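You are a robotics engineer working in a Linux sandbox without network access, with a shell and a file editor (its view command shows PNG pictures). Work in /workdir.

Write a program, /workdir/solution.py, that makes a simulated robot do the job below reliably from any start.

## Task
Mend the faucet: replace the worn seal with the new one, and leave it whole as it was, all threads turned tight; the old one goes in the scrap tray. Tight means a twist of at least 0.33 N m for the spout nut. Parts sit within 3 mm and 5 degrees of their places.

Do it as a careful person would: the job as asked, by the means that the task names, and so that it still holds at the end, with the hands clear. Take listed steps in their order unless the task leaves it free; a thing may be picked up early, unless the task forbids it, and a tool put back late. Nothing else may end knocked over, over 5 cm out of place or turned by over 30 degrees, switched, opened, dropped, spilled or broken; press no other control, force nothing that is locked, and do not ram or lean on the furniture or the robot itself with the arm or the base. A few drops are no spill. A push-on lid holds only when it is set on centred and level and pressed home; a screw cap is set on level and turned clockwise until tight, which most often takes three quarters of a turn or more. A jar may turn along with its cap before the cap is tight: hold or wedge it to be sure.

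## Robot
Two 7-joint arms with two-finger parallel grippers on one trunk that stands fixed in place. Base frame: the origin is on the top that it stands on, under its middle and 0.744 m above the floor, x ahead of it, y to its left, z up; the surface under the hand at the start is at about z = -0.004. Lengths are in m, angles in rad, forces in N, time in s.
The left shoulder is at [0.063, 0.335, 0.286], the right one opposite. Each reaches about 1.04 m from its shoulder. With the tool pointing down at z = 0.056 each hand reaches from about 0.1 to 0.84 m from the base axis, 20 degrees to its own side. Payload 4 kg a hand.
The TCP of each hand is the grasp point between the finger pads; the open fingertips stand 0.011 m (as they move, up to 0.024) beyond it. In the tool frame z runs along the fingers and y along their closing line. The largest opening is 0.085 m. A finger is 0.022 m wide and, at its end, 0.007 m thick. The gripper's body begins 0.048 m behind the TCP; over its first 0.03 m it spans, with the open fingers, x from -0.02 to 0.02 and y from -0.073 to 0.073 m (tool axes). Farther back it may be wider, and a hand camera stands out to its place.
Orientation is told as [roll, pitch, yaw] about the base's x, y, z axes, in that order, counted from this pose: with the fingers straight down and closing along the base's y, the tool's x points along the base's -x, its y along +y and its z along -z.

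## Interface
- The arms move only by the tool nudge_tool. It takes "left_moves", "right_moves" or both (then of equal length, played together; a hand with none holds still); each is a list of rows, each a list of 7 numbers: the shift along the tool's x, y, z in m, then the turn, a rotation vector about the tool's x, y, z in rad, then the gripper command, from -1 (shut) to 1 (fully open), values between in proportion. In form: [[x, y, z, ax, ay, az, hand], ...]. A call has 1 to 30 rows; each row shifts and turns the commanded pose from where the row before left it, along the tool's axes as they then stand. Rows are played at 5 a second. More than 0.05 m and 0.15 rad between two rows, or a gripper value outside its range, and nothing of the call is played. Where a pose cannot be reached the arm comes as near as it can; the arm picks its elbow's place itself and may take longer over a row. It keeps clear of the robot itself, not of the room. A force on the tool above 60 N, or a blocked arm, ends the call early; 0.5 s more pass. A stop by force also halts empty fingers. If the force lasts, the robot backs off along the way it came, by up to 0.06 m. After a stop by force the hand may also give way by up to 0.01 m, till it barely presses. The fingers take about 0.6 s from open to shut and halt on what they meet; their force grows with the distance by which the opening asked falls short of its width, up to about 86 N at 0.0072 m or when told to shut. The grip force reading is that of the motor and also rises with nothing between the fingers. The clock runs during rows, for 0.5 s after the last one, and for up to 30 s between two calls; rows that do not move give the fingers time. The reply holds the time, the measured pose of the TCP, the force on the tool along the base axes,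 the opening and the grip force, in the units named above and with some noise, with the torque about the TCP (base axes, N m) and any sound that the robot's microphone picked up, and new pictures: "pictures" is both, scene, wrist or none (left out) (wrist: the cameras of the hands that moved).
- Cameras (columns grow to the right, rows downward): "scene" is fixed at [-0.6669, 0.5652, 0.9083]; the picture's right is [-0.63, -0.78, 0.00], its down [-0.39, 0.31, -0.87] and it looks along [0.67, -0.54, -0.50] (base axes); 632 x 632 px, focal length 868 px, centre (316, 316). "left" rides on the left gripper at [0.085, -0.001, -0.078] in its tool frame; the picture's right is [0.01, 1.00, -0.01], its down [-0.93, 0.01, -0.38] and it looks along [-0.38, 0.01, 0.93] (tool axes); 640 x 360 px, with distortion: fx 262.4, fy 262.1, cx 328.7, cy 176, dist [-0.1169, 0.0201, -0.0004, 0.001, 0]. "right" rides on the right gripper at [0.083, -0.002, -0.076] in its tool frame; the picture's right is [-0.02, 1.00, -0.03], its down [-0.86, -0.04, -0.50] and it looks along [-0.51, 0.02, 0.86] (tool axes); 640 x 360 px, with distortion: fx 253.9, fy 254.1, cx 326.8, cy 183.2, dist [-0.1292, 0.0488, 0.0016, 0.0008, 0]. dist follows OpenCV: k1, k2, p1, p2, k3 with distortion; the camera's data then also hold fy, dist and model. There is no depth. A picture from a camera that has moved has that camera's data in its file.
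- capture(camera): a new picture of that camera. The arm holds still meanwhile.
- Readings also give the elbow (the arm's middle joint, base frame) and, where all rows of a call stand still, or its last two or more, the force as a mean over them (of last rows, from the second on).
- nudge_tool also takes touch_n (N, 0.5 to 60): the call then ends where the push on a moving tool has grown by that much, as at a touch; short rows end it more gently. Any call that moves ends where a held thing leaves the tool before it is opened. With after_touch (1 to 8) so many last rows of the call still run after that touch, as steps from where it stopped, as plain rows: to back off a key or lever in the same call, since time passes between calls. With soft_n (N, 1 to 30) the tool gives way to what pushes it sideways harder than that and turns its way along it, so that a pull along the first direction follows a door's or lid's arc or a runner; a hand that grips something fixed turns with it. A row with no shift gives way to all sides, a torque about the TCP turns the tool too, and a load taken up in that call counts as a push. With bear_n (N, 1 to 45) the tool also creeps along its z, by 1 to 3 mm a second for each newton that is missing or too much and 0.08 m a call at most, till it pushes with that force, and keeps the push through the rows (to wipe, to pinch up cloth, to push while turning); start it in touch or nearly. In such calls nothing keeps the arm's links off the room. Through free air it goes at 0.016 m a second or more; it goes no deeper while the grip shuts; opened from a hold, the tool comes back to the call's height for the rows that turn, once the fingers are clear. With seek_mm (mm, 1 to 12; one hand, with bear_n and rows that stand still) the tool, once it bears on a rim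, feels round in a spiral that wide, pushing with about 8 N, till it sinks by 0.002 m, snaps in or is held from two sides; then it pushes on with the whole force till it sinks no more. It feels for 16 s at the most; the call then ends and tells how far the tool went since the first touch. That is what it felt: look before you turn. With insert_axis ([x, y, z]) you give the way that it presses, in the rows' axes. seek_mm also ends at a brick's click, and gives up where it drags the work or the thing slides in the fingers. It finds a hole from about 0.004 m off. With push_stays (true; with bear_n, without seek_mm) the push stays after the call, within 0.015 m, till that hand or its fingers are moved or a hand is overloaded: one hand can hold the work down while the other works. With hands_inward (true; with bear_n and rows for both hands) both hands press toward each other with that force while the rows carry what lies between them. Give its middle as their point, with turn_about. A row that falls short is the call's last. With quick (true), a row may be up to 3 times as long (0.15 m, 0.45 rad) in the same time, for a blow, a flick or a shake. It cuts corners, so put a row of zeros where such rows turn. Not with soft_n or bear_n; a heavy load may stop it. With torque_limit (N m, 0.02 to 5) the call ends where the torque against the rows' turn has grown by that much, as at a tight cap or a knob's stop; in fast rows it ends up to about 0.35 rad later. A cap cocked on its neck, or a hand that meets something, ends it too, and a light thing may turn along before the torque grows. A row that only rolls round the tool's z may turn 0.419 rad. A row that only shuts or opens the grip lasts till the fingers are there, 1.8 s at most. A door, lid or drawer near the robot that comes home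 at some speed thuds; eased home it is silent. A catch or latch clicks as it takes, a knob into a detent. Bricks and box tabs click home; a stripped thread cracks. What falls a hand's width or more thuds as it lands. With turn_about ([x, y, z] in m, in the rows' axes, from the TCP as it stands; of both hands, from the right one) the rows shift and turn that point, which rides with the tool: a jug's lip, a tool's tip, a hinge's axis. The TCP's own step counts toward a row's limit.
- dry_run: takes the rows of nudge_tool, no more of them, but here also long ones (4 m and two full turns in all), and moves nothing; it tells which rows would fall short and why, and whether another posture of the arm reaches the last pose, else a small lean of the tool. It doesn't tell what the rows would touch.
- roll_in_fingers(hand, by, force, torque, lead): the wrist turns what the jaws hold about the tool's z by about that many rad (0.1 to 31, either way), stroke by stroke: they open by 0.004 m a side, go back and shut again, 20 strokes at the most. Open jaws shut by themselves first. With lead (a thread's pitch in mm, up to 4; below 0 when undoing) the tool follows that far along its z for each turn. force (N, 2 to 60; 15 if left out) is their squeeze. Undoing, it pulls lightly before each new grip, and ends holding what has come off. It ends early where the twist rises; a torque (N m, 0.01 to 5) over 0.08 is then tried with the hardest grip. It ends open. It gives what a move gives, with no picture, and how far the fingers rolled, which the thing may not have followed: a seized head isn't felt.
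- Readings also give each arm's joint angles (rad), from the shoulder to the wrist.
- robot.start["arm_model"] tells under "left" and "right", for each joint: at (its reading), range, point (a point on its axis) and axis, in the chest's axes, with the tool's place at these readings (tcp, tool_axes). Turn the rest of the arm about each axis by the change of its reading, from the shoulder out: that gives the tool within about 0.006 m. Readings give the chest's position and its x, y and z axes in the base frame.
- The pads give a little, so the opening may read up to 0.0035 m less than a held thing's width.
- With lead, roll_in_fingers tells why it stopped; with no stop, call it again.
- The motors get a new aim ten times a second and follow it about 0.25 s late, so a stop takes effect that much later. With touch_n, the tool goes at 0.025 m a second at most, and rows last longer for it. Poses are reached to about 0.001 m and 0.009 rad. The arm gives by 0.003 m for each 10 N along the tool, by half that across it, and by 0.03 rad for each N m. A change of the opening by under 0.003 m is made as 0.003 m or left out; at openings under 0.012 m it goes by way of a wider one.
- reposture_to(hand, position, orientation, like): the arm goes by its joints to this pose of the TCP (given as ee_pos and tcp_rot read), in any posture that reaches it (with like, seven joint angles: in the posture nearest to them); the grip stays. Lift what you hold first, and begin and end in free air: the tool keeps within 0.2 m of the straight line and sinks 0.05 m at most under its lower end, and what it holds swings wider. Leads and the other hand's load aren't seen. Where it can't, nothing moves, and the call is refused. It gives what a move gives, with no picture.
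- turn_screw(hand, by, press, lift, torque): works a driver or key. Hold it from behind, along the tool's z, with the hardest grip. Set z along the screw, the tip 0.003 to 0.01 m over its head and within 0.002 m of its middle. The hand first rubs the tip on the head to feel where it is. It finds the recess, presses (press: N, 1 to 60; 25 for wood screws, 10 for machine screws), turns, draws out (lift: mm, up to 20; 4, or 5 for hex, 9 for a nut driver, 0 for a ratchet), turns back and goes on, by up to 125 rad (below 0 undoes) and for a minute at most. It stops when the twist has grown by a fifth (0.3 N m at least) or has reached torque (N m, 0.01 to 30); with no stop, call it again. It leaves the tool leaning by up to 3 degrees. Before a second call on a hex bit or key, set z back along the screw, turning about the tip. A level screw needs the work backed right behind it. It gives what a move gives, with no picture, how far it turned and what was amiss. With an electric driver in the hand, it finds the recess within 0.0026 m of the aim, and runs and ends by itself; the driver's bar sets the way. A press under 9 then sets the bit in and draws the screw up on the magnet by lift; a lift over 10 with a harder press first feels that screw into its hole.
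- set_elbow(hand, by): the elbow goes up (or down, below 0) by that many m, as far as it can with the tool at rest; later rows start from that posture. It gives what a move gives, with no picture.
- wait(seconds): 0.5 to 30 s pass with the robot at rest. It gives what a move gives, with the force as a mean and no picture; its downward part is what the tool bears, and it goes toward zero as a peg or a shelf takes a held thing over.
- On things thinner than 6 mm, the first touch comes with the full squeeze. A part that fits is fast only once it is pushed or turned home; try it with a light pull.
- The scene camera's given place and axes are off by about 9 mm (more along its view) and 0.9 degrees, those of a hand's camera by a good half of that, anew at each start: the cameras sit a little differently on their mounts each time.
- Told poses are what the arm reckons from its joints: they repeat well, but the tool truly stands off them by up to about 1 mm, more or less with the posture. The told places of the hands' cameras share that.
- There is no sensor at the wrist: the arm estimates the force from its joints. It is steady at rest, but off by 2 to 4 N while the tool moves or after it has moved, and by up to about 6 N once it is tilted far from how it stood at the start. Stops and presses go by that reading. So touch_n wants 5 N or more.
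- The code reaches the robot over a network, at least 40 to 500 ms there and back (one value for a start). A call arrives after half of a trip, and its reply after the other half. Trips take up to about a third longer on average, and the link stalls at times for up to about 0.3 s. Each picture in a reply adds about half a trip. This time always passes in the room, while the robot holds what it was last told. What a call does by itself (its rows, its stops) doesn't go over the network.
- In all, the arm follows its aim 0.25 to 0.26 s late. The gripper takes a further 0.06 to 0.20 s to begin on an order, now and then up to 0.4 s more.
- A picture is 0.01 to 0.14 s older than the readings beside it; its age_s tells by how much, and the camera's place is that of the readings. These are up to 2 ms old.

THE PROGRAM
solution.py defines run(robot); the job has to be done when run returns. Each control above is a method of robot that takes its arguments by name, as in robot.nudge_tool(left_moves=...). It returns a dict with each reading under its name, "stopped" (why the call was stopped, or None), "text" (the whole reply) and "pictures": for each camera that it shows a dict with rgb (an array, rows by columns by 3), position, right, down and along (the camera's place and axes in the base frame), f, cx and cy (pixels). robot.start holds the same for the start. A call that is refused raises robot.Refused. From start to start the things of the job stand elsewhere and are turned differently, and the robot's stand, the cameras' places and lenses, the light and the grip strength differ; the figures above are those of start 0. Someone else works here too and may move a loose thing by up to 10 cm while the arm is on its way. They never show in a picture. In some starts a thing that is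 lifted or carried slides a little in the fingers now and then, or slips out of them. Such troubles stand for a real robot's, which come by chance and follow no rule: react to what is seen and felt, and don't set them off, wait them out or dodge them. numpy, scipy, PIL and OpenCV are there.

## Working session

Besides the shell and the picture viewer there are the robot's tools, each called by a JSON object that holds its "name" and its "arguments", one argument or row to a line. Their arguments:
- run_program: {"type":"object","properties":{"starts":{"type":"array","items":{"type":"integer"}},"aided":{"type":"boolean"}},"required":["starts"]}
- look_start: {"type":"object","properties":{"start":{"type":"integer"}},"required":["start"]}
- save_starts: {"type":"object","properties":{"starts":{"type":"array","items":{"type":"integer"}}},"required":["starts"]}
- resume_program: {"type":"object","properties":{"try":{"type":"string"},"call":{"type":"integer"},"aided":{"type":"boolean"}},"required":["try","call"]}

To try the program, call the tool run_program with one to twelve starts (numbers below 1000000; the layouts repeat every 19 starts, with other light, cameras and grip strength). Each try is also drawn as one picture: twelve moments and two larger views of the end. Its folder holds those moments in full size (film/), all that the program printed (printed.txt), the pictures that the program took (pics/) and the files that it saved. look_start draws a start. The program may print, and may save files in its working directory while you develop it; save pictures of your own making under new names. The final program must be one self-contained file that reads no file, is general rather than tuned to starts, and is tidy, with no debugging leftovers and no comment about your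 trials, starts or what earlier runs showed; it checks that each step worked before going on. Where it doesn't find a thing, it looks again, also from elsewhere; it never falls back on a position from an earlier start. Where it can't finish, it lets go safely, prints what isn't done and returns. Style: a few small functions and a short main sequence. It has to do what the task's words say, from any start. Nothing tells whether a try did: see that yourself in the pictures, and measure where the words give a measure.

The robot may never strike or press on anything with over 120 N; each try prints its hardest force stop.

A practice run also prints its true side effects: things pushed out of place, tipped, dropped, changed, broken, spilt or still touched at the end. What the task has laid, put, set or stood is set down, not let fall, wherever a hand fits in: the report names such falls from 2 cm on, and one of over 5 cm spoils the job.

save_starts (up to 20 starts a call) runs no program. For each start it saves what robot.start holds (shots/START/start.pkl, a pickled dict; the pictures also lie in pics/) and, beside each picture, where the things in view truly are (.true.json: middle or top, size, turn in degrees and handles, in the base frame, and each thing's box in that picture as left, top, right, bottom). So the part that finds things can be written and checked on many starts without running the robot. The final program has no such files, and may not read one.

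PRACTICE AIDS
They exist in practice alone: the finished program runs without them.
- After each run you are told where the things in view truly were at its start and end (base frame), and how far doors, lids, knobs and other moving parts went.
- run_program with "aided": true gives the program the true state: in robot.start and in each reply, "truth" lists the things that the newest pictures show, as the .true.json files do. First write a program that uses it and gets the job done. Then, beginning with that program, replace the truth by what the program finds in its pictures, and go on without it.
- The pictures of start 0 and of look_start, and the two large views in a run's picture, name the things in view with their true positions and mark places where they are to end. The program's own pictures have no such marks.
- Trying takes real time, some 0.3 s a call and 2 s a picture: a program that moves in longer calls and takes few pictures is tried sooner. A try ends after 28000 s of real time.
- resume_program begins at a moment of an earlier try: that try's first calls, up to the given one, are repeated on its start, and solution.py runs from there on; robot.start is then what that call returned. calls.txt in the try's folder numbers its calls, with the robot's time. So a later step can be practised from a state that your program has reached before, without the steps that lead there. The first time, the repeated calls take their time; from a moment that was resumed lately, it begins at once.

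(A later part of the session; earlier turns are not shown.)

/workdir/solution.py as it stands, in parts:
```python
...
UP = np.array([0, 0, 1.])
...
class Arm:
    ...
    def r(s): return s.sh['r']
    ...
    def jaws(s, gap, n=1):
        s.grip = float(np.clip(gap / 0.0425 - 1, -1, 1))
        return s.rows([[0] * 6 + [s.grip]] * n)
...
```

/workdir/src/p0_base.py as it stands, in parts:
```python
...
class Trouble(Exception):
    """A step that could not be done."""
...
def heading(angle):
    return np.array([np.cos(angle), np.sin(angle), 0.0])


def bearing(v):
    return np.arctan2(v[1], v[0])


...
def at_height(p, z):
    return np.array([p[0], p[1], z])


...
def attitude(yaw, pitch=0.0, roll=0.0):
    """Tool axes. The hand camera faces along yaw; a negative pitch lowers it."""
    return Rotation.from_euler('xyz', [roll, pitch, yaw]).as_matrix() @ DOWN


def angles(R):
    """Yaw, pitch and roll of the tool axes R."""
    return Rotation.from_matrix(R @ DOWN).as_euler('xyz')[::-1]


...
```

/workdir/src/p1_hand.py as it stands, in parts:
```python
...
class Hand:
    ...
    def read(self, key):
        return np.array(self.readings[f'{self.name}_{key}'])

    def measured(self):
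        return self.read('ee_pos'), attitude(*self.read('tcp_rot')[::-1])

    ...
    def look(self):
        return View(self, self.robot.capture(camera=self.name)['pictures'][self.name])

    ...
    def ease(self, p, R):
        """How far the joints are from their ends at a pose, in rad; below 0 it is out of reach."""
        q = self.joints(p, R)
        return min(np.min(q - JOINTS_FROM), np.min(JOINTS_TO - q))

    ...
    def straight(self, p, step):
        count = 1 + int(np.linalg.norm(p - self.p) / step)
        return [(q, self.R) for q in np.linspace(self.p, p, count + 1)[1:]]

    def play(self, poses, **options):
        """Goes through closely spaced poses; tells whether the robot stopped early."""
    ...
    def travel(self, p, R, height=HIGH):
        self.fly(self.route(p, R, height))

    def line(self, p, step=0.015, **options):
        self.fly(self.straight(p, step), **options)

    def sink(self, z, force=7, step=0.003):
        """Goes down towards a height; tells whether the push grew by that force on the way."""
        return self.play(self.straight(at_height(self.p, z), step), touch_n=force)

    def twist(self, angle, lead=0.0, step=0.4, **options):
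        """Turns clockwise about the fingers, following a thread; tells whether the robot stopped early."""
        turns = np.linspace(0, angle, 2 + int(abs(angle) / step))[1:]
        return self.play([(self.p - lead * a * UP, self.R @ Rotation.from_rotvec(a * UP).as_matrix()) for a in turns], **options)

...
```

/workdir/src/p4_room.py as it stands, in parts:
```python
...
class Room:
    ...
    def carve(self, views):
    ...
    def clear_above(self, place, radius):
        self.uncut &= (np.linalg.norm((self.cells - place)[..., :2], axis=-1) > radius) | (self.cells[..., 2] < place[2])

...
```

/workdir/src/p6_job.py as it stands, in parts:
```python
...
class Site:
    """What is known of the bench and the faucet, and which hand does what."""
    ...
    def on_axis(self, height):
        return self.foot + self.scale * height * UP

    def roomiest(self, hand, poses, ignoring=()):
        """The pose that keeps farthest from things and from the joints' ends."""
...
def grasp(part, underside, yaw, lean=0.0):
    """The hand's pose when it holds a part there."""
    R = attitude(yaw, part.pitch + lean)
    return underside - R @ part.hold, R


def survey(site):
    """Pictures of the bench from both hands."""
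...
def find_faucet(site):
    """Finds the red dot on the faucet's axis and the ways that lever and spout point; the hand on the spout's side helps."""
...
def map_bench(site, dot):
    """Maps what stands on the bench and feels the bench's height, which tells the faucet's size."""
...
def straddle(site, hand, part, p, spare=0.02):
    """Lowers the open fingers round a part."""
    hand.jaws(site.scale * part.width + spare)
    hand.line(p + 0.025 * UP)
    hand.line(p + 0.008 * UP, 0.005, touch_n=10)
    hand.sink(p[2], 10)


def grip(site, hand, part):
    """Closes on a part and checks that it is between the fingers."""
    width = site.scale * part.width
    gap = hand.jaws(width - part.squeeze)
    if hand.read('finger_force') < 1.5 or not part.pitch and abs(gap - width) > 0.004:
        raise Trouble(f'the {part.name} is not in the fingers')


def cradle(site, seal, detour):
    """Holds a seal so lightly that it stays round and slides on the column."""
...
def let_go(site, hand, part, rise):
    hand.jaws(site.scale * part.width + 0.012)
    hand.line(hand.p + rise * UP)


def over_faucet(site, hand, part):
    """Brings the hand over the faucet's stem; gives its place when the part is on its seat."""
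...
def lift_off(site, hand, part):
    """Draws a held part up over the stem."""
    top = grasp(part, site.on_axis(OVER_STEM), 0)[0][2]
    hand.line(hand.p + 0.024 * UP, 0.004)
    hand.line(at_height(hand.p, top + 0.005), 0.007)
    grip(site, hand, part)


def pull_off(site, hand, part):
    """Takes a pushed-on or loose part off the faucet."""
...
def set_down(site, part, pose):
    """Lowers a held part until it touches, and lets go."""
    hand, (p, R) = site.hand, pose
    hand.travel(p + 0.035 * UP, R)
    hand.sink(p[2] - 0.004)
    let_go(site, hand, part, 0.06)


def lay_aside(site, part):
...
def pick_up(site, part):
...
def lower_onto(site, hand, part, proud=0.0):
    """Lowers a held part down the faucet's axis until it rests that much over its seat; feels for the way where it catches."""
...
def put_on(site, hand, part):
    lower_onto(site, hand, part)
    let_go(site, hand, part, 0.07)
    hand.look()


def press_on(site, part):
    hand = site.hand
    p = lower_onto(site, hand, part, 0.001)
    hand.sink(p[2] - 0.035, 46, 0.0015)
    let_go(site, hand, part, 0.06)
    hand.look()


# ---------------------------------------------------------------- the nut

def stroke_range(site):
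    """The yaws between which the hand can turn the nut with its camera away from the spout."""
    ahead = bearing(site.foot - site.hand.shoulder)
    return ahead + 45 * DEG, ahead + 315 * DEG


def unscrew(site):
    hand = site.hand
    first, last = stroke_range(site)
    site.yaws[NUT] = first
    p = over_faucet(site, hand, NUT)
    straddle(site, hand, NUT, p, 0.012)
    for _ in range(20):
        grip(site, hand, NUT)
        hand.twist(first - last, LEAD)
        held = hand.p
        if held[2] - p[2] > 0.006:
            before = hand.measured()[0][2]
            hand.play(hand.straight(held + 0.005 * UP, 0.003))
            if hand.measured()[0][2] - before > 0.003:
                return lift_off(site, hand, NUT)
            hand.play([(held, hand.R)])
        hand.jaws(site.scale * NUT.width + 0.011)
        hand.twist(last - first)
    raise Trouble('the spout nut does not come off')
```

```bash
cd /workdir && python3 - <<'EOF'
s = open('src/p6_job.py').read()
s = s[:s.index('# ---------------------------------------------------------------- the nut')]
s += '''# ---------------------------------------------------------------- the nut

def full_stroke(site):
    """The yaws between which the hand can turn over the faucet."""
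    return bearing(site.foot - site.hand.shoulder) + np.array([42, 318]) * DEG


def short_stroke(site):
    """The yaws between which the hand's camera stays away from the spout."""
    first, last = full_stroke(site)
    over = first + (site.yaws[SPOUT] + np.pi - first + 42 * DEG) % (2 * np.pi) - 42 * DEG
    return max((first, over - 65 * DEG), (over + 65 * DEG, last), key=np.diff)


def new_grip(site, angle):
    site.hand.jaws(site.scale * NUT.width + 0.011)
    site.hand.twist(angle)
    grip(site, site.hand, NUT)


def comes_along(hand):
    """Tugs lightly at what is held."""
    start, before = hand.p, hand.measured()[0]
    hand.play(hand.straight(start + 0.005 * UP, 0.003))
    free = hand.measured()[0][2] - before[2] > 0.003
    if not free:
        hand.play([(start, hand.R)])
    return free


def unscrew(site):
    """Turns the nut off; gives the number of strokes."""
    hand = site.hand
    site.yaws[NUT], last = full_stroke(site)
    stroke = last - site.yaws[NUT]
    straddle(site, hand, NUT, over_faucet(site, hand, NUT), 0.012)
    grip(site, hand, NUT)
    for count in range(1, 20):
        hand.twist(-stroke, LEAD)
        if comes_along(hand):
            lift_off(site, hand, NUT)
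            return count
        new_grip(site, stroke)
    raise Trouble('the spout nut does not come off')


def screw_on(site, strokes):
    """Sets the nut on its thread and runs it down until it is nearly home."""
    hand = site.hand
    first, site.yaws[NUT] = full_stroke(site)
    stroke = site.yaws[NUT] - first
    lower_onto(site, hand, NUT, 0.0095)
    hand.play([(hand.p - 0.001 * UP, hand.R)])
    for count in range(strokes):
        if count:
            new_grip(site, -stroke)
        hand.twist(stroke, LEAD)
    new_grip(site, first - short_stroke(site)[1])


def steady_spout(site):
    """The helping hand keeps the spout pointing as it did, since the nut drags it along."""
    helper, yaw = site.helper, site.yaws[SPOUT]
    p = site.on_axis(0.146) + site.scale * 0.125 * heading(yaw)
    p, R = site.roomiest(helper, [(p, attitude(yaw + np.pi, pitch * DEG, roll * DEG)) for pitch in (-20, -30) for roll in (0, -15, 15)])
    helper.jaws(0.06)
    helper.travel(p + 0.045 * UP, R)
    straddle(site, helper, SPOUT, p, 0.04)
    helper.jaws(site.scale * SPOUT.width + 0.001)


def tighten(site):
    hand = site.hand
    left = stroke = np.ptp(short_stroke(site))
    torque = 0
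    for _ in range(150):
        angle = 0.25 if torque < 0.2 else 0.08
        if angle > left:
            new_grip(site, left - stroke)
            left = stroke
        hand.twist(angle, LEAD)
        left -= angle
        torque = hand.read('ft_torque')[2]
        if torque > 0.65:
            let_go(site, hand, NUT, 0.07)
            let_go(site, site.helper, SPOUT, 0.05)
            site.helper.travel(*site.helper.aside)
            return
    raise Trouble('the spout nut does not get tight')


# ---------------------------------------------------------------- the job

def scrap(site):
    """Lays the worn seal in the tray."""
    hand = site.hand
    tray = find_tray(site)
    site.room.clear_above(tray + 0.03 * UP, 0.085)
    poses = [grasp(WORN_SEAL, tray + (0.003 + 0.027 * np.sin(lean)) * UP, yaw, lean) for yaw in YAWS for lean in (12 * DEG, 24 * DEG)]
    set_down(site, WORN_SEAL, site.roomiest(hand, poses))
    hand.look()


def slip_on(site):
    """Slides the new seal down the column."""
    hand = site.hand
    site.yaws[NEW_SEAL] = site.yaws[WORN_SEAL]
    p = over_faucet(site, hand, NEW_SEAL)
    hand.line(p + site.scale * (OVER_STEM - NEW_SEAL.seat) * UP)
    hand.look()
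    hand.line(p + site.scale * 0.112 * UP)
    cradle(site, NEW_SEAL, -0.006)
    hand.look()
    hand.line(p + site.scale * 0.095 * UP)
    hand.sink(p[2], 7, 0.004)
    hand.look()
    let_go(site, hand, NEW_SEAL, 0.07)
    hand.look()
    hand.line(hand.p + 0.09 * UP)


def mend(site):
    survey(site)
    map_bench(site, find_faucet(site))
    hand, helper = site.hand, site.helper
    site.places[NEW_SEAL] = locate(site, NEW_SEAL)
    site.room.clear_above(at_height(site.places[NEW_SEAL][0], 0), 0.045)
    site.room.carve([])
    p, R = site.roomiest(hand, [grasp(NEW_SEAL, site.places[NEW_SEAL][0], yaw) for yaw in YAWS])
    site.room.balls[NEW_SEAL] = np.column_stack([p + HAND_BALLS[:, :3] @ R.T, HAND_BALLS[:, 3]])
    for part in LEVER, DOME:
        pull_off(site, hand, part)
        lay_aside(site, part)
    strokes = unscrew(site)
    lay_aside(site, NUT)
    pull_off(site, hand, RING)
    lay_aside(site, RING)
    hand.travel(*hand.aside)
    pull_off(site, helper, SPOUT)
    helper.look()
    helper.travel(*helper.aside)
    pull_off(site, hand, WORN_SEAL)
    hand.look()
    scrap(site)
    pick_up(site, NEW_SEAL)
    slip_on(site)
    hand.travel(*hand.aside)
    put_on(site, helper, SPOUT)
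    helper.travel(*helper.aside)
    pick_up(site, RING)
    put_on(site, hand, RING)
    pick_up(site, NUT)
    screw_on(site, strokes - 2)
    steady_spout(site)
    tighten(site)
    for part in DOME, LEVER:
        pick_up(site, part)
        press_on(site, part)
    hand.travel(*hand.aside)


def run(robot):
    site = Site(robot)
    try:
        mend(site)
    except Trouble as trouble:
        print('Not done:', trouble)
'''
s = s.replace('''    site.room.clear_above(tray + 0.03 * UP, 0.085)
''', '''    site.room.clear_above(tray + 0.03 * UP, 0.085)
    site.room.carve([])
''')
open('src/p6_job.py', 'w').write(s)
EOF
cat > dev/dbg.py <<'EOF'


# ================= development wrapper =================
import pickle, inspect, traceback, time
np.set_printoptions(precision=3, suppress=True, linewidth=200)
def f1(v, k=1, n=1): return '[' + ' '.join(f'{x*k:.{n}f}' for x in v) + ']'
class Spy:
    def __init__(s, robot):
        s.robot, s.start, s.Refused = robot, robot.start, robot.Refused
        s.out = open('log.txt', 'w'); s.n = 0; s.T = {}; s.pics = []; s.calls = []; s.last = robot.start; s.site = None
        s.truth(robot.start); s.T0 = dict(s.T)
        for h in 'right', 'left':
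            if h in (robot.start.get('pictures') or {}): s.keep(h, robot.start, 'start')
    def log(s, *a): print(*a, file=s.out, flush=True)
    def pose(s, h): return np.array(s.last[h + '_ee_pos']), attitude(*np.array(s.last[h + '_tcp_rot'])[::-1])
    def keep(s, h, r, tag):
        s.pics.append(dict(tag=tag, n=s.n, hand=h, pic=r['pictures'][h], pose=s.pose(h), gap=s.last[h + '_finger_gap'], truth=list(s.T.values())))
    def truth(s, r):
        for t in r.get('truth') or []:
            if 'centre' not in t: continue
            o = s.T.get(t['name']); s.T[t['name']] = t
            c = np.array(t['centre'])
            if o is None or np.abs(c - o['centre']).max() > 0.0003 or t.get('tilt') != o.get('tilt') or t.get('yaw') != o.get('yaw'):
                h = min(('left', 'right'), key=lambda h: np.linalg.norm(s.pose(h)[0] - c)); p, R = s.pose(h)
                s.log('        *', t['name'], f1(c, 1e3, 0), 'yaw', t.get('yaw'), 'tilt', t.get('tilt'), *(('in', h[0], f1(R.T @ (c - p), 1e3)) if np.linalg.norm(c - p) < 0.07 else ()))
    def __getattr__(s, name):
        def call(**kw):
            fr = inspect.currentframe().f_back; names = []; part = ''
            while fr and fr.f_code.co_name not in ('run', 'mend'):
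                names.append(fr.f_code.co_name)
                if hasattr(fr.f_locals.get('part'), 'name'): part = part or fr.f_locals['part'].name.split()[-1]
                fr = fr.f_back
            tag = '/'.join(n for n in names[::-1] if n not in ('play', 'fly', '<lambda>')) + (':' + part if part else '')
            s.n += 1
            try: r = getattr(s.robot, name)(**kw)
            except Exception as e:
                s.log(s.n, tag, 'EXC', repr(e)); raise
            if name == 'capture':
                s.log(s.n, tag, 'pic', len(s.pics)); s.truth(r); s.keep(kw['camera'], r, tag) if kw['camera'] != 'scene' else 0; return r
            if name == 'dry_run': return r
            s.last = r
            h = kw.get('hand') or ('left' if 'left_moves' in kw else 'right')
            H = [x for x in s.site.hands if x.name == h][0]; p, R = s.pose(h)
            opts = {k: v for k, v in kw.items() if not k.endswith('_moves') and name == 'nudge_tool'}
            ex = {k: v for k, v in r.items() if not k.startswith(('left_', 'right_', 'chest', 'stopped', 'left joints', 'right joints')) and k not in ('t', 'text', 'pictures', 'truth', 'arm_model')}
            s.calls.append(dict(n=s.n, tag=tag, name=name, hand=h, kw=kw, reply={k: v for k, v in r.items() if k != 'pictures'}, belief=(H.p, H.R)))
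            s.log(s.n, f"t={r['t']} {tag} {h[0]} p={f1(p,1e3)} a={f1(angles(R),1/DEG,0)} e={f1(p-H.p,1e3)} er={f1(Rotation.from_matrix(R@H.R.T).as_rotvec(),1e3,0)} F={f1(r[h+'_force'],1,0)} Tz={r[h+'_ft_torque'][2]:.2f} g={r[h+'_finger_gap']*1e3:.1f}/{H.opening*1e3:.1f} ff={r[h+'_finger_force']:.1f}",
                  'q=' + f1(r[h + '_joint angles']) if 'travel' in tag else '', ('STOP ' + r['stopped'][:150]) if r['stopped'] else '', ex or '')
            s.truth(r)
            return r
        return call
    def verdict(s):
        T, T0 = s.T, s.T0
        if not T0: return
        out = []
        for n in 'faucet lever', 'trim dome', 'spout nut', 'slip ring', 'spout', 'new seal':
            o = T0.get('worn seal' if n == 'new seal' else n)
            if o is None or n not in T: continue
            d = np.array(T[n]['centre']) - o['centre']
            out.append(f"{n.split()[-1]} {np.linalg.norm(d)*1e3:.0f}" + (f"/{(T[n]['yaw']-o['yaw']+90)%180-90:.0f}d" if n in ('faucet lever', 'spout') else ''))
        print(f"t={s.last['t']}", *out)
_init = Site.__init__
def _spied(self, robot):
    SPY.site = self; _init(self, robot)
Site.__init__ = _spied
_roomiest = Site.roomiest
def _logged(self, hand, poses, *a, **k):
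    p, R = _roomiest(self, hand, poses, *a, **k)
    SPY.log('   roomiest', f1(p, 1e3, 0), f1(angles(R), 1 / DEG, 0), 'margin %.3f ease %.2f' % (getattr(Site, 'margin', 9), hand.ease(p, R)))
    return p, R
Site.roomiest = _logged
_run = run
def run(robot):
    global SPY
    SPY = Spy(robot)
    try: (globals().get('experiment') or _run)(SPY)
    except Exception: print(traceback.format_exc()[-900:])
    SPY.verdict()
    site = SPY.site
    state = dict(foot=site.foot, scale=site.scale, yaws={k.name: v for k, v in site.yaws.items()}, mounts={h.name: h.mount for h in site.hands}, bench={h.name: getattr(h, 'bench', None) for h in site.hands}, work=site.hand.name)
    SPY.log('state', state)
    pickle.dump(SPY.pics, open('views.pkl', 'wb')); pickle.dump(dict(calls=SPY.calls, state=state, T0=SPY.T0), open('calls.pkl', 'wb'))
EOF
cat > dev/cheat.py <<'EOF'
def locate(site, part):
    site.hand.look()
    t = SPY.T[part.name]; c = np.array(t['centre'])
    if part in site.places:
        place, yaw = site.places[part]
        if part is LEVER: return place, yaw
    return at_height(c, site.foot[2]), 0
def find_tray(site):
    return at_height(SPY.T['scrap tray']['centre'], site.foot[2])
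EOF
cat > dev/build.sh <<'EOF'
#!/bin/bash
# usage: dev/build.sh [extra files]  -> solution.py with the logging wrapper
cd /workdir && cat src/p*.py dev/dbg.py "$@" > solution.py && python3 -m py_compile solution.py && wc -l solution.py
EOF
chmod +x dev/build.sh; dev/build.sh dev/cheat.py; cat shots/1/pics/*scene*.true.json | head -c 2500
```

```text
879 solution.py
{"time_s": 0.0, "things": [{"name": "new seal", "centre": [0.441, 0.056, 0.001], "size": [0.051, 0.051, 0.009], "yaw": -137.0, "tilt": 0, "foot_top_z": [-0.004, 0.006], "box": [209, 481, 240, 499]}, {"name": "spout", "centre": [0.374, 0.148, 0.102], "size": [0.187, 0.047, 0.074], "yaw": 33.0, "tilt": 2, "foot_top_z": [0.062, 0.142], "box": [198, 425, 327, 467]}, {"name": "slip ring", "centre": [0.316, 0.11, 0.124], "size": [0.05, 0.05, 0.008], "yaw": -132.0, "tilt": 2, "foot_top_z": [0.119, 0.13], "box": [291, 416, 327, 429]}, {"name": "spout nut", "centre": [0.315, 0.11, 0.136], "size": [0.046, 0.046, 0.013], "yaw": -57.0, "tilt": 0, "foot_top_z": [0.13, 0.143], "box": [292, 408, 327, 421]}, {"name": "trim dome", "centre": [0.315, 0.11, 0.151], "size": [0.047, 0.047, 0.017], "yaw": -132.0, "tilt": 0, "foot_top_z": [0.143, 0.16], "box": [292, 394, 327, 412]}, {"name": "faucet lever", "centre": [0.339, 0.088, 0.181], "size": [0.03, 0.094, 0.039], "yaw": -132.0, "tilt": 0, "foot_top_z": [0.162, 0.201], "box": [268, 357, 321, 397]}, {"name": "worn seal", "centre": [0.315, 0.109, 0.062], "size": [0.051, 0.051, 0.009], "yaw": -132.0, "tilt": 0, "foot_top_z": [0.057, 0.067], "box": [292, 459, 328, 473]}, {"name": "scrap tray", "top": [0.241, -0.111, 0.0], "size": [0.097, 0.078], "yaw": -146.0}, {"name": "leaflet", "centre": [0.49, -0.11, 0.135], "size": [0.439, 0.201, 0.277], "yaw": -131.0, "tilt": 0, "foot_top_z":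 [-0.004, 0.274], "box": [63, 275, 349, 507]}, {"name": "scrap tray", "centre": [0.241, -0.111, 0.009], "size": [0.107, 0.088, 0.026], "yaw": -146.0, "tilt": 0, "foot_top_z": [-0.004, 0.022], "box": [327, 433, 405, 468]}]}
```

{"name": "run_program", "arguments": {
  "starts": [95,96,102,105],
  "aided": true
}}

```text
start 95: the program ran to its end; ended at 834 s after 373 calls; force stops 0; side effects: none; picture: runs/024_start95/film.png
truly, at the start (base frame, m): new seal middle [0.112, -0.19, 0.001], turned 76.0 degrees; spout middle [0.378, 0.083, 0.109], turned 85.0 degrees; slip ring middle [0.371, 0.01, 0.13], turned -80.0 degrees; spout nut middle [0.371, 0.01, 0.142], turned -80.0 degrees; trim dome middle [0.371, 0.01, 0.159], turned -80.0 degrees; faucet lever middle [0.404, 0.016, 0.191], turned -80.0 degrees; worn seal middle [0.371, 0.01, 0.065], turned -80.0 degrees; scrap tray top [0.465, -0.177, -0.001], turned -86.0 degrees; leaflet middle [0.67, -0.024, 0.135], turned -77.0 degrees; scrap tray middle [0.465, -0.177, 0.008], turned -86.0 degrees
truly, at the end (base frame, m): new seal middle [0.371, 0.011, 0.065], turned -66.0 degrees; spout middle [0.378, 0.083, 0.109], turned 84.0 degrees; slip ring middle [0.37, 0.009, 0.13], turned -78.0 degrees; spout nut middle [0.371, 0.01, 0.142], turned 65.0 degrees; trim dome middle [0.371, 0.01, 0.159], turned -80.0 degrees; faucet lever middle [0.404, 0.016, 0.191], turned -79.0 degrees; worn seal middle [0.465, -0.176, 0.004], turned 58.0 degrees; scrap tray top [0.465, -0.177, -0.001], turned -86.0 degrees; white diamond tile middle [0.368, 0.465, 0.002], turned -70.0 degrees
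t=834.0 lever 0/1d dome 0 nut 0 ring 1 spout 0/-1d seal 1

start 96: the program ran to its end; ended at 487 s after 179 calls; force stops 0; side effects: faucet nut on the floor; faucet dome on the floor; faucet spout is still touched; picture: runs/024_start96/film.png
truly, at the start (base frame, m): new seal middle [0.441, 0.056, 0.001], turned -137.0 degrees; spout middle [0.374, 0.148, 0.102], turned 33.0 degrees; slip ring middle [0.315, 0.11, 0.124], turned -131.0 degrees; spout nut middle [0.315, 0.11, 0.136], turned -57.0 degrees; trim dome middle [0.315, 0.11, 0.151], turned -132.0 degrees; faucet lever middle [0.339, 0.088, 0.181], turned -132.0 degrees; worn seal middle [0.315, 0.11, 0.062], turned -132.0 degrees; scrap tray top [0.241, -0.111, 0.0], turned -146.0 degrees; leaflet middle [0.49, -0.11, 0.135], turned -131.0 degrees; scrap tray middle [0.241, -0.111, 0.009], turned -146.0 degrees
truly, at the end (base frame, m): new seal middle [0.441, 0.056, 0.001], turned -137.0 degrees; spout middle [0.36, 0.48, 0.435], turned -90.0 degrees; slip ring middle [0.201, 0.239, 0.0], turned 30.0 degrees; faucet lever middle [0.116, 0.157, 0.006], turned -80.0 degrees; worn seal middle [0.241, -0.112, 0.005], turned -166.0 degrees; scrap tray top [0.241, -0.111, 0.0], turned -146.0 degrees; leaflet middle [0.49, -0.11, 0.135], turned -131.0 degrees; scrap tray middle [0.241, -0.111, 0.009], turned -146.0 degrees; yellow triangle tile middle [0.489, 0.408, 0.002], turned 103.0 degrees; laundry detergent middle [0.782, 0.151, 0.139], turned 172.0 degrees; white diamond tile middle [0.662, 0.347, 0.002], turned -89.0 degrees; white diamond tile middle [0.631, 0.438, 0.002], turned -137.0 degrees
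Not done: the right hand was stopped (stopped in row 4 (right hand): the force on the tool changed by as much as was asked; the commanded pose now lies on the row's line, as far along as the tool got)
t=486.7 lever 292/52d dome 1111 nut 1081 ring 212 spout 470/57d seal 150

start 102: the program ran to its end; ended at 713 s after 365 calls; force stops 0; side effects: faucet ring is still touched; faucet spout is still touched; picture: runs/024_start102/film.png
truly, at the start (base frame, m): new seal middle [0.097, 0.093, 0.004], turned 0.0 degrees; spout middle [0.413, 0.16, 0.111], turned 60.0 degrees; slip ring middle [0.377, 0.096, 0.135], turned -104.0 degrees; spout nut middle [0.376, 0.096, 0.147], turned 2.0 degrees; trim dome middle [0.376, 0.096, 0.163], turned -105.0 degrees; faucet lever middle [0.409, 0.087, 0.195], turned -105.0 degrees; worn seal middle [0.376, 0.095, 0.069], turned -105.0 degrees; scrap tray top [0.209, 0.059, 0.003], turned 85.0 degrees; can of peach halves middle [0.361, -0.12, 0.054], turned -153.0 degrees; yellow triangle tile middle [0.402, 0.454, 0.005], turned 104.0 degrees; leaflet middle [0.608, -0.1, 0.131], turned -113.0 degrees
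truly, at the end (base frame, m): new seal middle [0.376, 0.096, 0.069], turned -157.0 degrees; spout middle [0.412, 0.16, 0.113], turned 60.0 degrees; slip ring middle [0.377, 0.096, 0.134], turned -30.0 degrees; spout nut middle [0.376, 0.096, 0.146], turned 161.0 degrees; trim dome middle [0.22, -0.071, 0.008], turned 106.0 degrees; faucet lever middle [0.399, -0.341, 0.009], turned -9.0 degrees; worn seal middle [0.208, 0.06, 0.008], turned -21.0 degrees; scrap tray top [0.209, 0.059, 0.003], turned 85.0 degrees; scrap tray middle [0.209, 0.059, 0.011], turned 85.0 degrees; can of peach halves middle [0.361, -0.12, 0.054], turned -153.0 degrees; yellow triangle tile middle [0.402, 0.454, 0.005], turned 104.0 degrees; leaflet middle [0.608, -0.1, 0.131], turned -113.0 degrees; white diamond tile middle [0.553, 0.477, 0.005], turned -133.0 degrees; white diamond tile middle [0.521, 0.538, 0.005], turned -121.0 degrees; white diamond tile middle [0.441, 0.549, 0.005], turned -101.0 degrees; yellow triangle tile middle [0.618, 0.58, 0.005], turned -81.0 degrees
Not done: the spout nut is not in the fingers
t=713.4 lever 467/-84d dome 276 nut 1 ring 1 spout 2/0d seal 1

start 105: the program ran to its end; ended at 807 s after 412 calls; force stops 0; side effects: none; picture: runs/024_start105/film.png
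truly, at the start (base frame, m): new seal middle [0.227, -0.056, 0.003], turned 86.0 degrees; spout middle [0.594, -0.11, 0.106], turned -25.0 degrees; slip ring middle [0.53, -0.08, 0.126], turned 170.0 degrees; spout nut middle [0.53, -0.08, 0.137], turned 170.0 degrees; trim dome middle [0.53, -0.08, 0.154], turned 170.0 degrees; faucet lever middle [0.525, -0.112, 0.184], turned 170.0 degrees; worn seal middle [0.53, -0.08, 0.065], turned 170.0 degrees; scrap tray top [0.376, 0.137, 0.002], turned -23.0 degrees; leaflet middle [0.47, -0.308, 0.131], turned 169.0 degrees; scrap tray middle [0.376, 0.137, 0.01], turned -23.0 degrees
truly, at the end (base frame, m): new seal middle [0.53, -0.081, 0.065], turned 137.0 degrees; spout middle [0.594, -0.11, 0.106], turned -25.0 degrees; slip ring middle [0.53, -0.081, 0.126], turned 152.0 degrees; spout nut middle [0.53, -0.08, 0.137], turned -68.0 degrees; trim dome middle [0.451, 0.251, 0.007], turned 180.0 degrees; faucet lever middle [0.566, 0.207, 0.008], turned 21.0 degrees; worn seal middle [0.373, 0.133, 0.007], turned 110.0 degrees; scrap tray top [0.376, 0.133, 0.002], turned -24.0 degrees; leaflet middle [0.47, -0.308, 0.131], turned 169.0 degrees; scrap tray middle [0.376, 0.133, 0.01], turned -24.0 degrees; yellow triangle tile middle [0.839, -0.041, 0.004], turned -4.0 degrees; white diamond tile middle [0.947, -0.177, 0.004], turned -157.0 degrees; white diamond tile middle [0.967, -0.272, 0.004], turned -145.0 degrees; white diamond tile middle [0.951, -0.111, 0.004], turned 171.0 degrees
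Not done: the right hand was stopped (out of reach)
t=807.0 lever 367/31d dome 371 nut 0 ring 1 spout 0/0d seal 1
```

View /workdir/runs/024_start96/film.png

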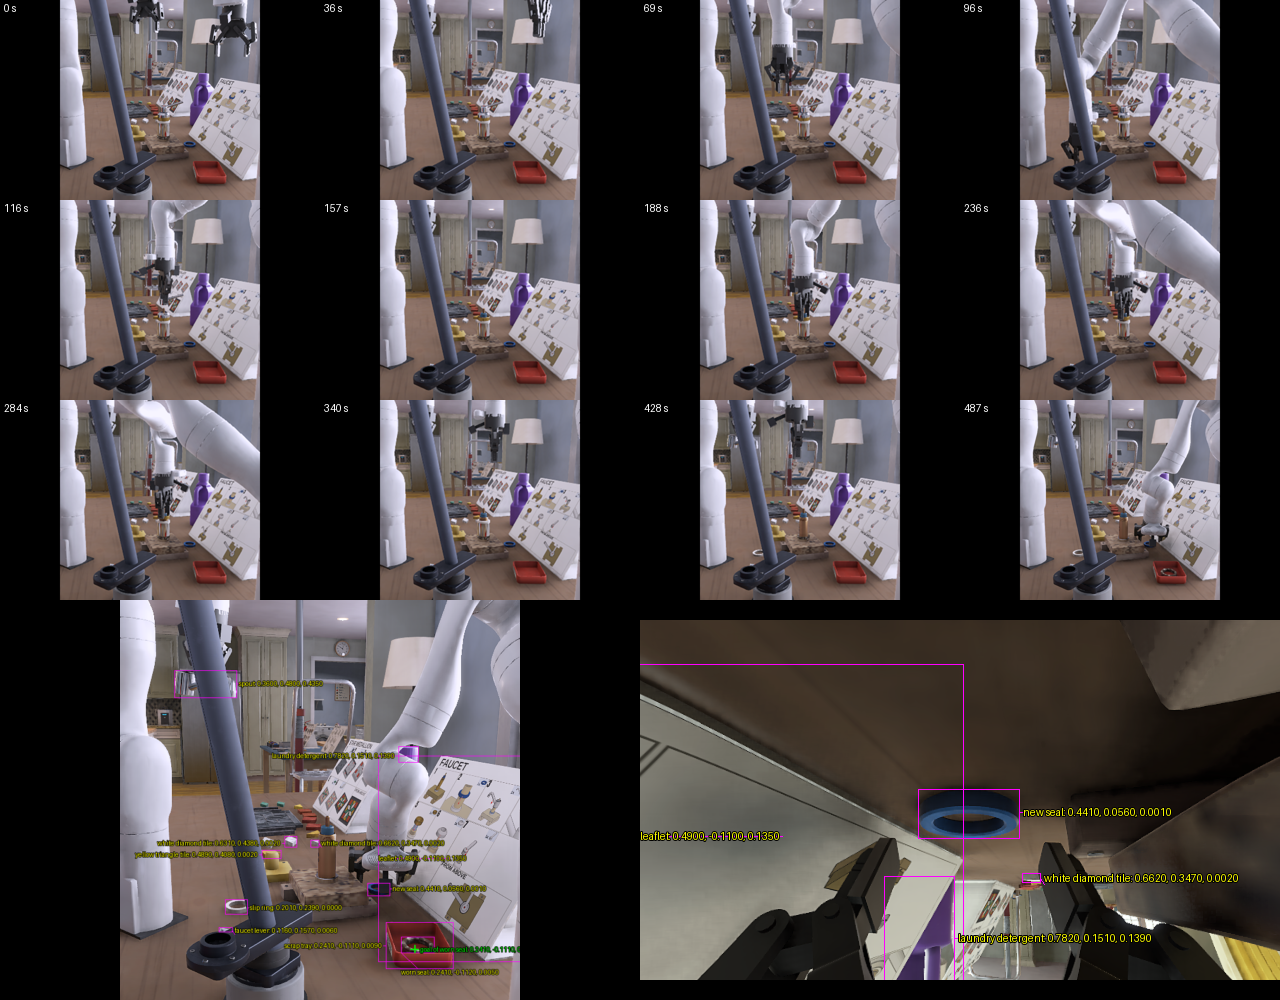

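```bash
cd /workdir && grep -n -A22 "pull_off/lift_off/grip/jaws:dome" runs/024_start96/log.txt | cut -c1-230 | head -30; tail -12 runs/024_start96/log.txt | cut -c1-250
```

```text
78:56 t=149.5 pull_off/lift_off/grip/jaws:dome r p=[315.0 109.0 215.2] a=[-60 0 -0] e=[-0.1 -0.1 -0.5] er=[1 4 2] F=[1 -2 -1] Tz=-0.09 g=46.0/38.3 ff=41.7   
79-        * trim dome [315 109 200] yaw -133.0 tilt 0 in r [-0.0 0.0 15.2]
80-   roomiest [270 -580 19] [20 0 0] margin 0.020 ease 0.13
81-57 t=156.8 lay_aside/set_down/travel:dome r p=[410.2 -462.5 369.7] a=[94 0 1] e=[0.4 1.1 -0.3] er=[-5 9 -3] F=[1 -2 -1] Tz=0.01 g=46.0/38.3 ff=41.4 q=[-0.3 0.1 0.1 1.5 -0.0 1.5 -1.1]  
82-        * trim dome [411 -463 355] yaw 21.0 tilt 1 in r [0.5 -0.9 14.7]
83-58 t=161.5 lay_aside/set_down/travel:dome r p=[268.4 -578.8 55.7] a=[20 1 0] e=[-1.6 1.2 1.3] er=[-0 9 -3] F=[2 -2 0] Tz=0.22 g=45.6/38.3 ff=42.0 q=[-0.7 0.5 0.2 2.2 -0.2 0.4 -1.7]  
84-        * trim dome [268 -579 41] yaw -53.0 tilt 1 in r [0.3 -0.1 14.7]
85-59 t=165.5 lay_aside/set_down/sink:dome r p=[268.1 -579.7 19.6] a=[20 1 0] e=[-1.1 -0.3 4.2] er=[-0 9 -2] F=[2 0 0] Tz=0.08 g=45.6/38.3 ff=41.9  STOP stopped in row 14 (right hand): the force on the tool changed by as much as w
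86-        * trim dome [268 -580 5] yaw -53.0 tilt 1 in r [0.1 -0.3 14.6]
87-60 t=167.0 lay_aside/set_down/let_go/jaws:dome r p=[268.3 -579.8 19.5] a=[20 1 0] e=[0.2 -0.1 -0.1] er=[0 0 0] F=[3 0 -0] Tz=0.08 g=59.6/59.3 ff=0.1   {'heard': 'thud, thud'}
88-        * trim dome [231 -585 -677] yaw -166.0 tilt 69
89-61 t=168.9 lay_aside/set_down/let_go/line:dome r p=[267.9 -579.4 79.7] a=[20 0 0] e=[-0.2 0.3 0.1] er=[0 -4 -2] F=[1 0 -1] Tz=-0.02 g=59.6/59.3 ff=0.1   {'heard': 'thud'}
90-        * trim dome [251 -557 -735] yaw 148.0 tilt 0
91-62 lay_aside/look:dome pic 16
92-63 t=177.5 unscrew/over_faucet/travel:nut r p=[413.9 -7.8 370.3] a=[89 0 -0] e=[-0.4 -0.3 0.3] er=[-4 -5 1] F=[2 0 -1] Tz=-0.08 g=59.6/59.3 ff=0.0 q=[0.6 0.4 -0.3 1.1 0.1 1.6 -2.4]  
93-64 t=181.2 unscrew/over_faucet/travel:nut r p=[315.4 110.3 245.7] a=[102 0 -0] e=[0.3 0.9 -0.2] er=[-4 -4 -3] F=[1 -1 1] Tz=0.18 g=59.6/59.3 ff=0.0 q=[0.8 0.6 -0.4 1.3 0.2 1.3 -2.6]  
94-65 t=182.4 unscrew/straddle/jaws:nut r p=[315.4 110.3 245.9] a=[102 0 -0] e=[0.1 0.5 0.1] er=[-2 -4 -3] F=[1 -2 1] Tz=0.18 g=59.6/57.9 ff=0.0   
95-66 t=184.3 unscrew/straddle/line:nut r p=[315.7 109.9 178.8] a=[102 0 -0] e=[0.6 0.5 -0.2] er=[-4 -4 -3] F=[1 -1 1] Tz=-0.15 g=59.6/57.9 ff=0.1   
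96-67 t=186.1 unscrew/straddle/line:nut r p=[315.1 108.8 161.7] a=[102 0 -0] e=[-0.0 -0.6 -0.3] er=[-4 -3 -3] F=[1 -2 -0] Tz=0.08 g=59.6/57.9 ff=0.1   
97-68 t=187.6 unscrew/straddle/sink:nut r p=[315.6 109.3 154.2] a=[102 0 -0] e=[0.5 0.2 0.2] er=[-4 -4 -3] F=[2 -1 -1] Tz=0.19 g=59.6/57.9 ff=0.1   
98-69 t=189.0 unscrew/grip/jaws:nut r p=[315.3 109.2 154.5] a=[102 0 -0] e=[0.2 0.1 0.5] er=[-2 -4 -3] F=[2 -1 -1] Tz=0.17 g=45.6/41.4 ff=25.8   
99-70 t=194.3 unscrew/twist r p=[315.8 110.1 155.5] a=[18 -0 0] e=[0.7 1.0 0.3] er=[4 -5 4] F=[2 4 -0] Tz=-0.11 g=44.8/41.4 ff=22.0   
100-        * spout nut [315 110 137] yaw -146.0 tilt 0 in r [0.9 0.1 18.5]
        * white diamond tile [662 347 2] yaw -89.0 tilt 0
        * white diamond tile [631 438 2] yaw -137.0 tilt 0
177 t=482.8 pick_up/straddle/jaws:seal r p=[435.1 53.6 80.1] a=[31 -39 -0] e=[-0.1 0.1 0.1] er=[-3 -2 8] F=[1 -3 -0] Tz=0.34 g=72.0/71.6 ff=0.0   
        * white diamond tile [662 347 2] yaw -89.0 tilt 0
        * white diamond tile [631 438 2] yaw -137.0 tilt 0
178 t=484.3 pick_up/straddle/line:seal r p=[435.2 54.1 44.5] a=[31 -39 -0] e=[-0.3 1.3 -0.3] er=[-3 -2 8] F=[0 -4 -0] Tz=0.38 g=72.0/71.6 ff=0.0   
        * white diamond tile [662 347 2] yaw -89.0 tilt 0
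        * white diamond tile [631 438 2] yaw -137.0 tilt 0
179 t=486.7 pick_up/straddle/line:seal r p=[434.8 53.1 32.5] a=[30 -39 1] e=[-0.7 0.3 4.7] er=[10 6 11] F=[-0 -2 2] Tz=0.23 g=72.0/71.6 ff=1.0  STOP stopped in row 4 (right hand): the force on the tool changed by as much as was asked; the commanded p
        * white diamond tile [662 347 2] yaw -89.0 tilt 0
        * white diamond tile [631 438 2] yaw -137.0 tilt 0
state {'foot': array([ 0.315,  0.109, -0.004]), 'scale': np.float64(0.9563230994384669), 'yaws': {'faucet lever': np.float64(5.550147021341968), 'spout': np.float64(0.5846852994181004), 'trim dome': np.float64(-1.0471975511965976), 'spout nut': np.fl
```

```bash
cd /workdir && cat dev/vw.py; sed -i "s/if 'centre' not in t: continue/if 'centre' not in t or 'tile' in t['name']: continue/" dev/dbg.py; for r in 95 96 102 105; do echo == $r; grep -h roomiest runs/024_start$r/log.txt | cut -c13- | paste -sd'|' | sed 's/margin//g; s/ease//g'; done; python3 dev/vw.py v/a.png runs/024_start96/views.pkl 3 0.6 2 3 4 5 6 7 15 16 17
```

```text
# vw.py OUT views.pkl ncols scale [indices or tag prefixes]
import sys, pickle, cv2, numpy as np
out, f, nc, sc = sys.argv[1], sys.argv[2], int(sys.argv[3]), float(sys.argv[4])
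V = pickle.load(open(f, 'rb'))
sel = sys.argv[5:]
ims = []
for i, v in enumerate(V):
    if sel and not any(s == str(i) or (not s.isdigit() and s in v['tag']) for s in sel): continue
    im = cv2.resize(v['pic']['rgb'][..., ::-1], None, fx=sc, fy=sc, interpolation=cv2.INTER_AREA if sc < 1 else cv2.INTER_CUBIC)
    cv2.putText(im, f"{i} {v['hand'][0]} {v['tag']}", (3, 12), 0, 0.4, (0, 255, 255))
    ims.append(im)
while len(ims) % nc: ims.append(ims[0] * 0)
cv2.imwrite(out, np.vstack([np.hstack(ims[i:i + nc]) for i in range(0, len(ims), nc)]))
== 95
[390 -320 55] [40 0 0]  0.035  0.23|[115 -184 18] [-120 -39 0]  0.041  0.26|[392 -348 25] [80 27 -0]  0.024  0.16|[372 10 172] [150 0 0]  0.060  0.65|[140 150 17] [20 0 0]  0.028  0.49|[510 -320 19] [-40 0 0]  0.047  0.41|[372 10 147] [150 0 0]  0.063  0.68|[330 -190 17] [70 0 0]  0.011  0.07|[373 4 82] [100 -39 0]  0.026  0.35|[463 -180 32] [-120 -15 0]  0.011  0.74|[115 -184 18] [-120 -39 0]  0.041  0.26|[330 -190 17] [70 0 0]  0.011  0.07|[510 -320 19] [-40 0 0]  0.047  0.41|[385 134 141] [-96 -30 -15]  0.076  0.56|[140 150 17] [20 0 0]  0.028  0.49|[392 -348 25] [80 27 0]  0.024  0.16
== 96
[110 140 55] [-150 0 0]  0.054  0.54|[435 53 20] [30 -39 0]  -0.035  0.17|[92 152 27] [10 27 -0]  0.040  0.45|[315 109 167] [-60 0 0]  0.039  0.75|[270 -580 19] [20 0 0]  0.020  0.13|[380 -560 21] [140 0 0]  0.039  0.29|[315 109 143] [-50 0 0]  0.030  0.78|[200 240 19] [110 0 0]  0.024  0.30|[309 110 81] [-10 -39 -0]  0.029  0.71|[240 -110 29] [-40 -27 -0]  0.004  0.16|[435 53 20] [30 -39 0]  -0.035  0.17
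== 102
[390 -370 55] [30 0 0]  0.037  0.24|[100 99 22] [-120 -39 0]  0.005  0.49|[392 -368 29] [80 27 -0]  0.027  0.17|[377 96 177] [0 0 0]  0.076  0.64|[220 -70 21] [-150 0 0]  0.013  0.09|[350 -260 23] [70 0 0]  0.012  0.08|[377 96 152] [-120 0 0]  0.087  0.81|[460 -440 21] [140 0 0]  0.009  0.33|[374 90 86] [70 -39 -0]  0.027  0.25|[206 61 36] [150 -15 0]  0.013  0.41|[102 97 22] [-140 -39 0]  0.013  0.62|[460 -440 21] [140 0 0]  0.009  0.33|[350 -260 23] [70 0 0]  0.012  0.08|[437 207 146] [-119 -20 0]  0.072  0.62
== 105
[540 140 55] [130 0 0]  0.068  0.64|[233 -53 21] [-150 -39 0]  0.063  0.59|[576 181 29] [110 27 0]  0.062  0.40|[530 -81 168] [20 0 0]  0.031  0.61|[450 250 21] [30 0 0]  0.046  0.30|[140 -150 23] [20 0 0]  0.049  0.50|[530 -81 145] [0 0 0]  0.046  0.43|[510 110 20] [50 0 0]  0.023  0.53|[531 -74 83] [-100 -39 0]  0.028  0.71|[373 136 36] [-160 -15 0]  0.013  0.51|[233 -53 21] [-150 -39 0]  0.063  0.59|[510 110 20] [50 0 0]  0.025  0.53|[140 -150 23] [20 0 0]  0.049  0.50|[639 -131 138] [155 -20 -15]  0.038  0.58
```

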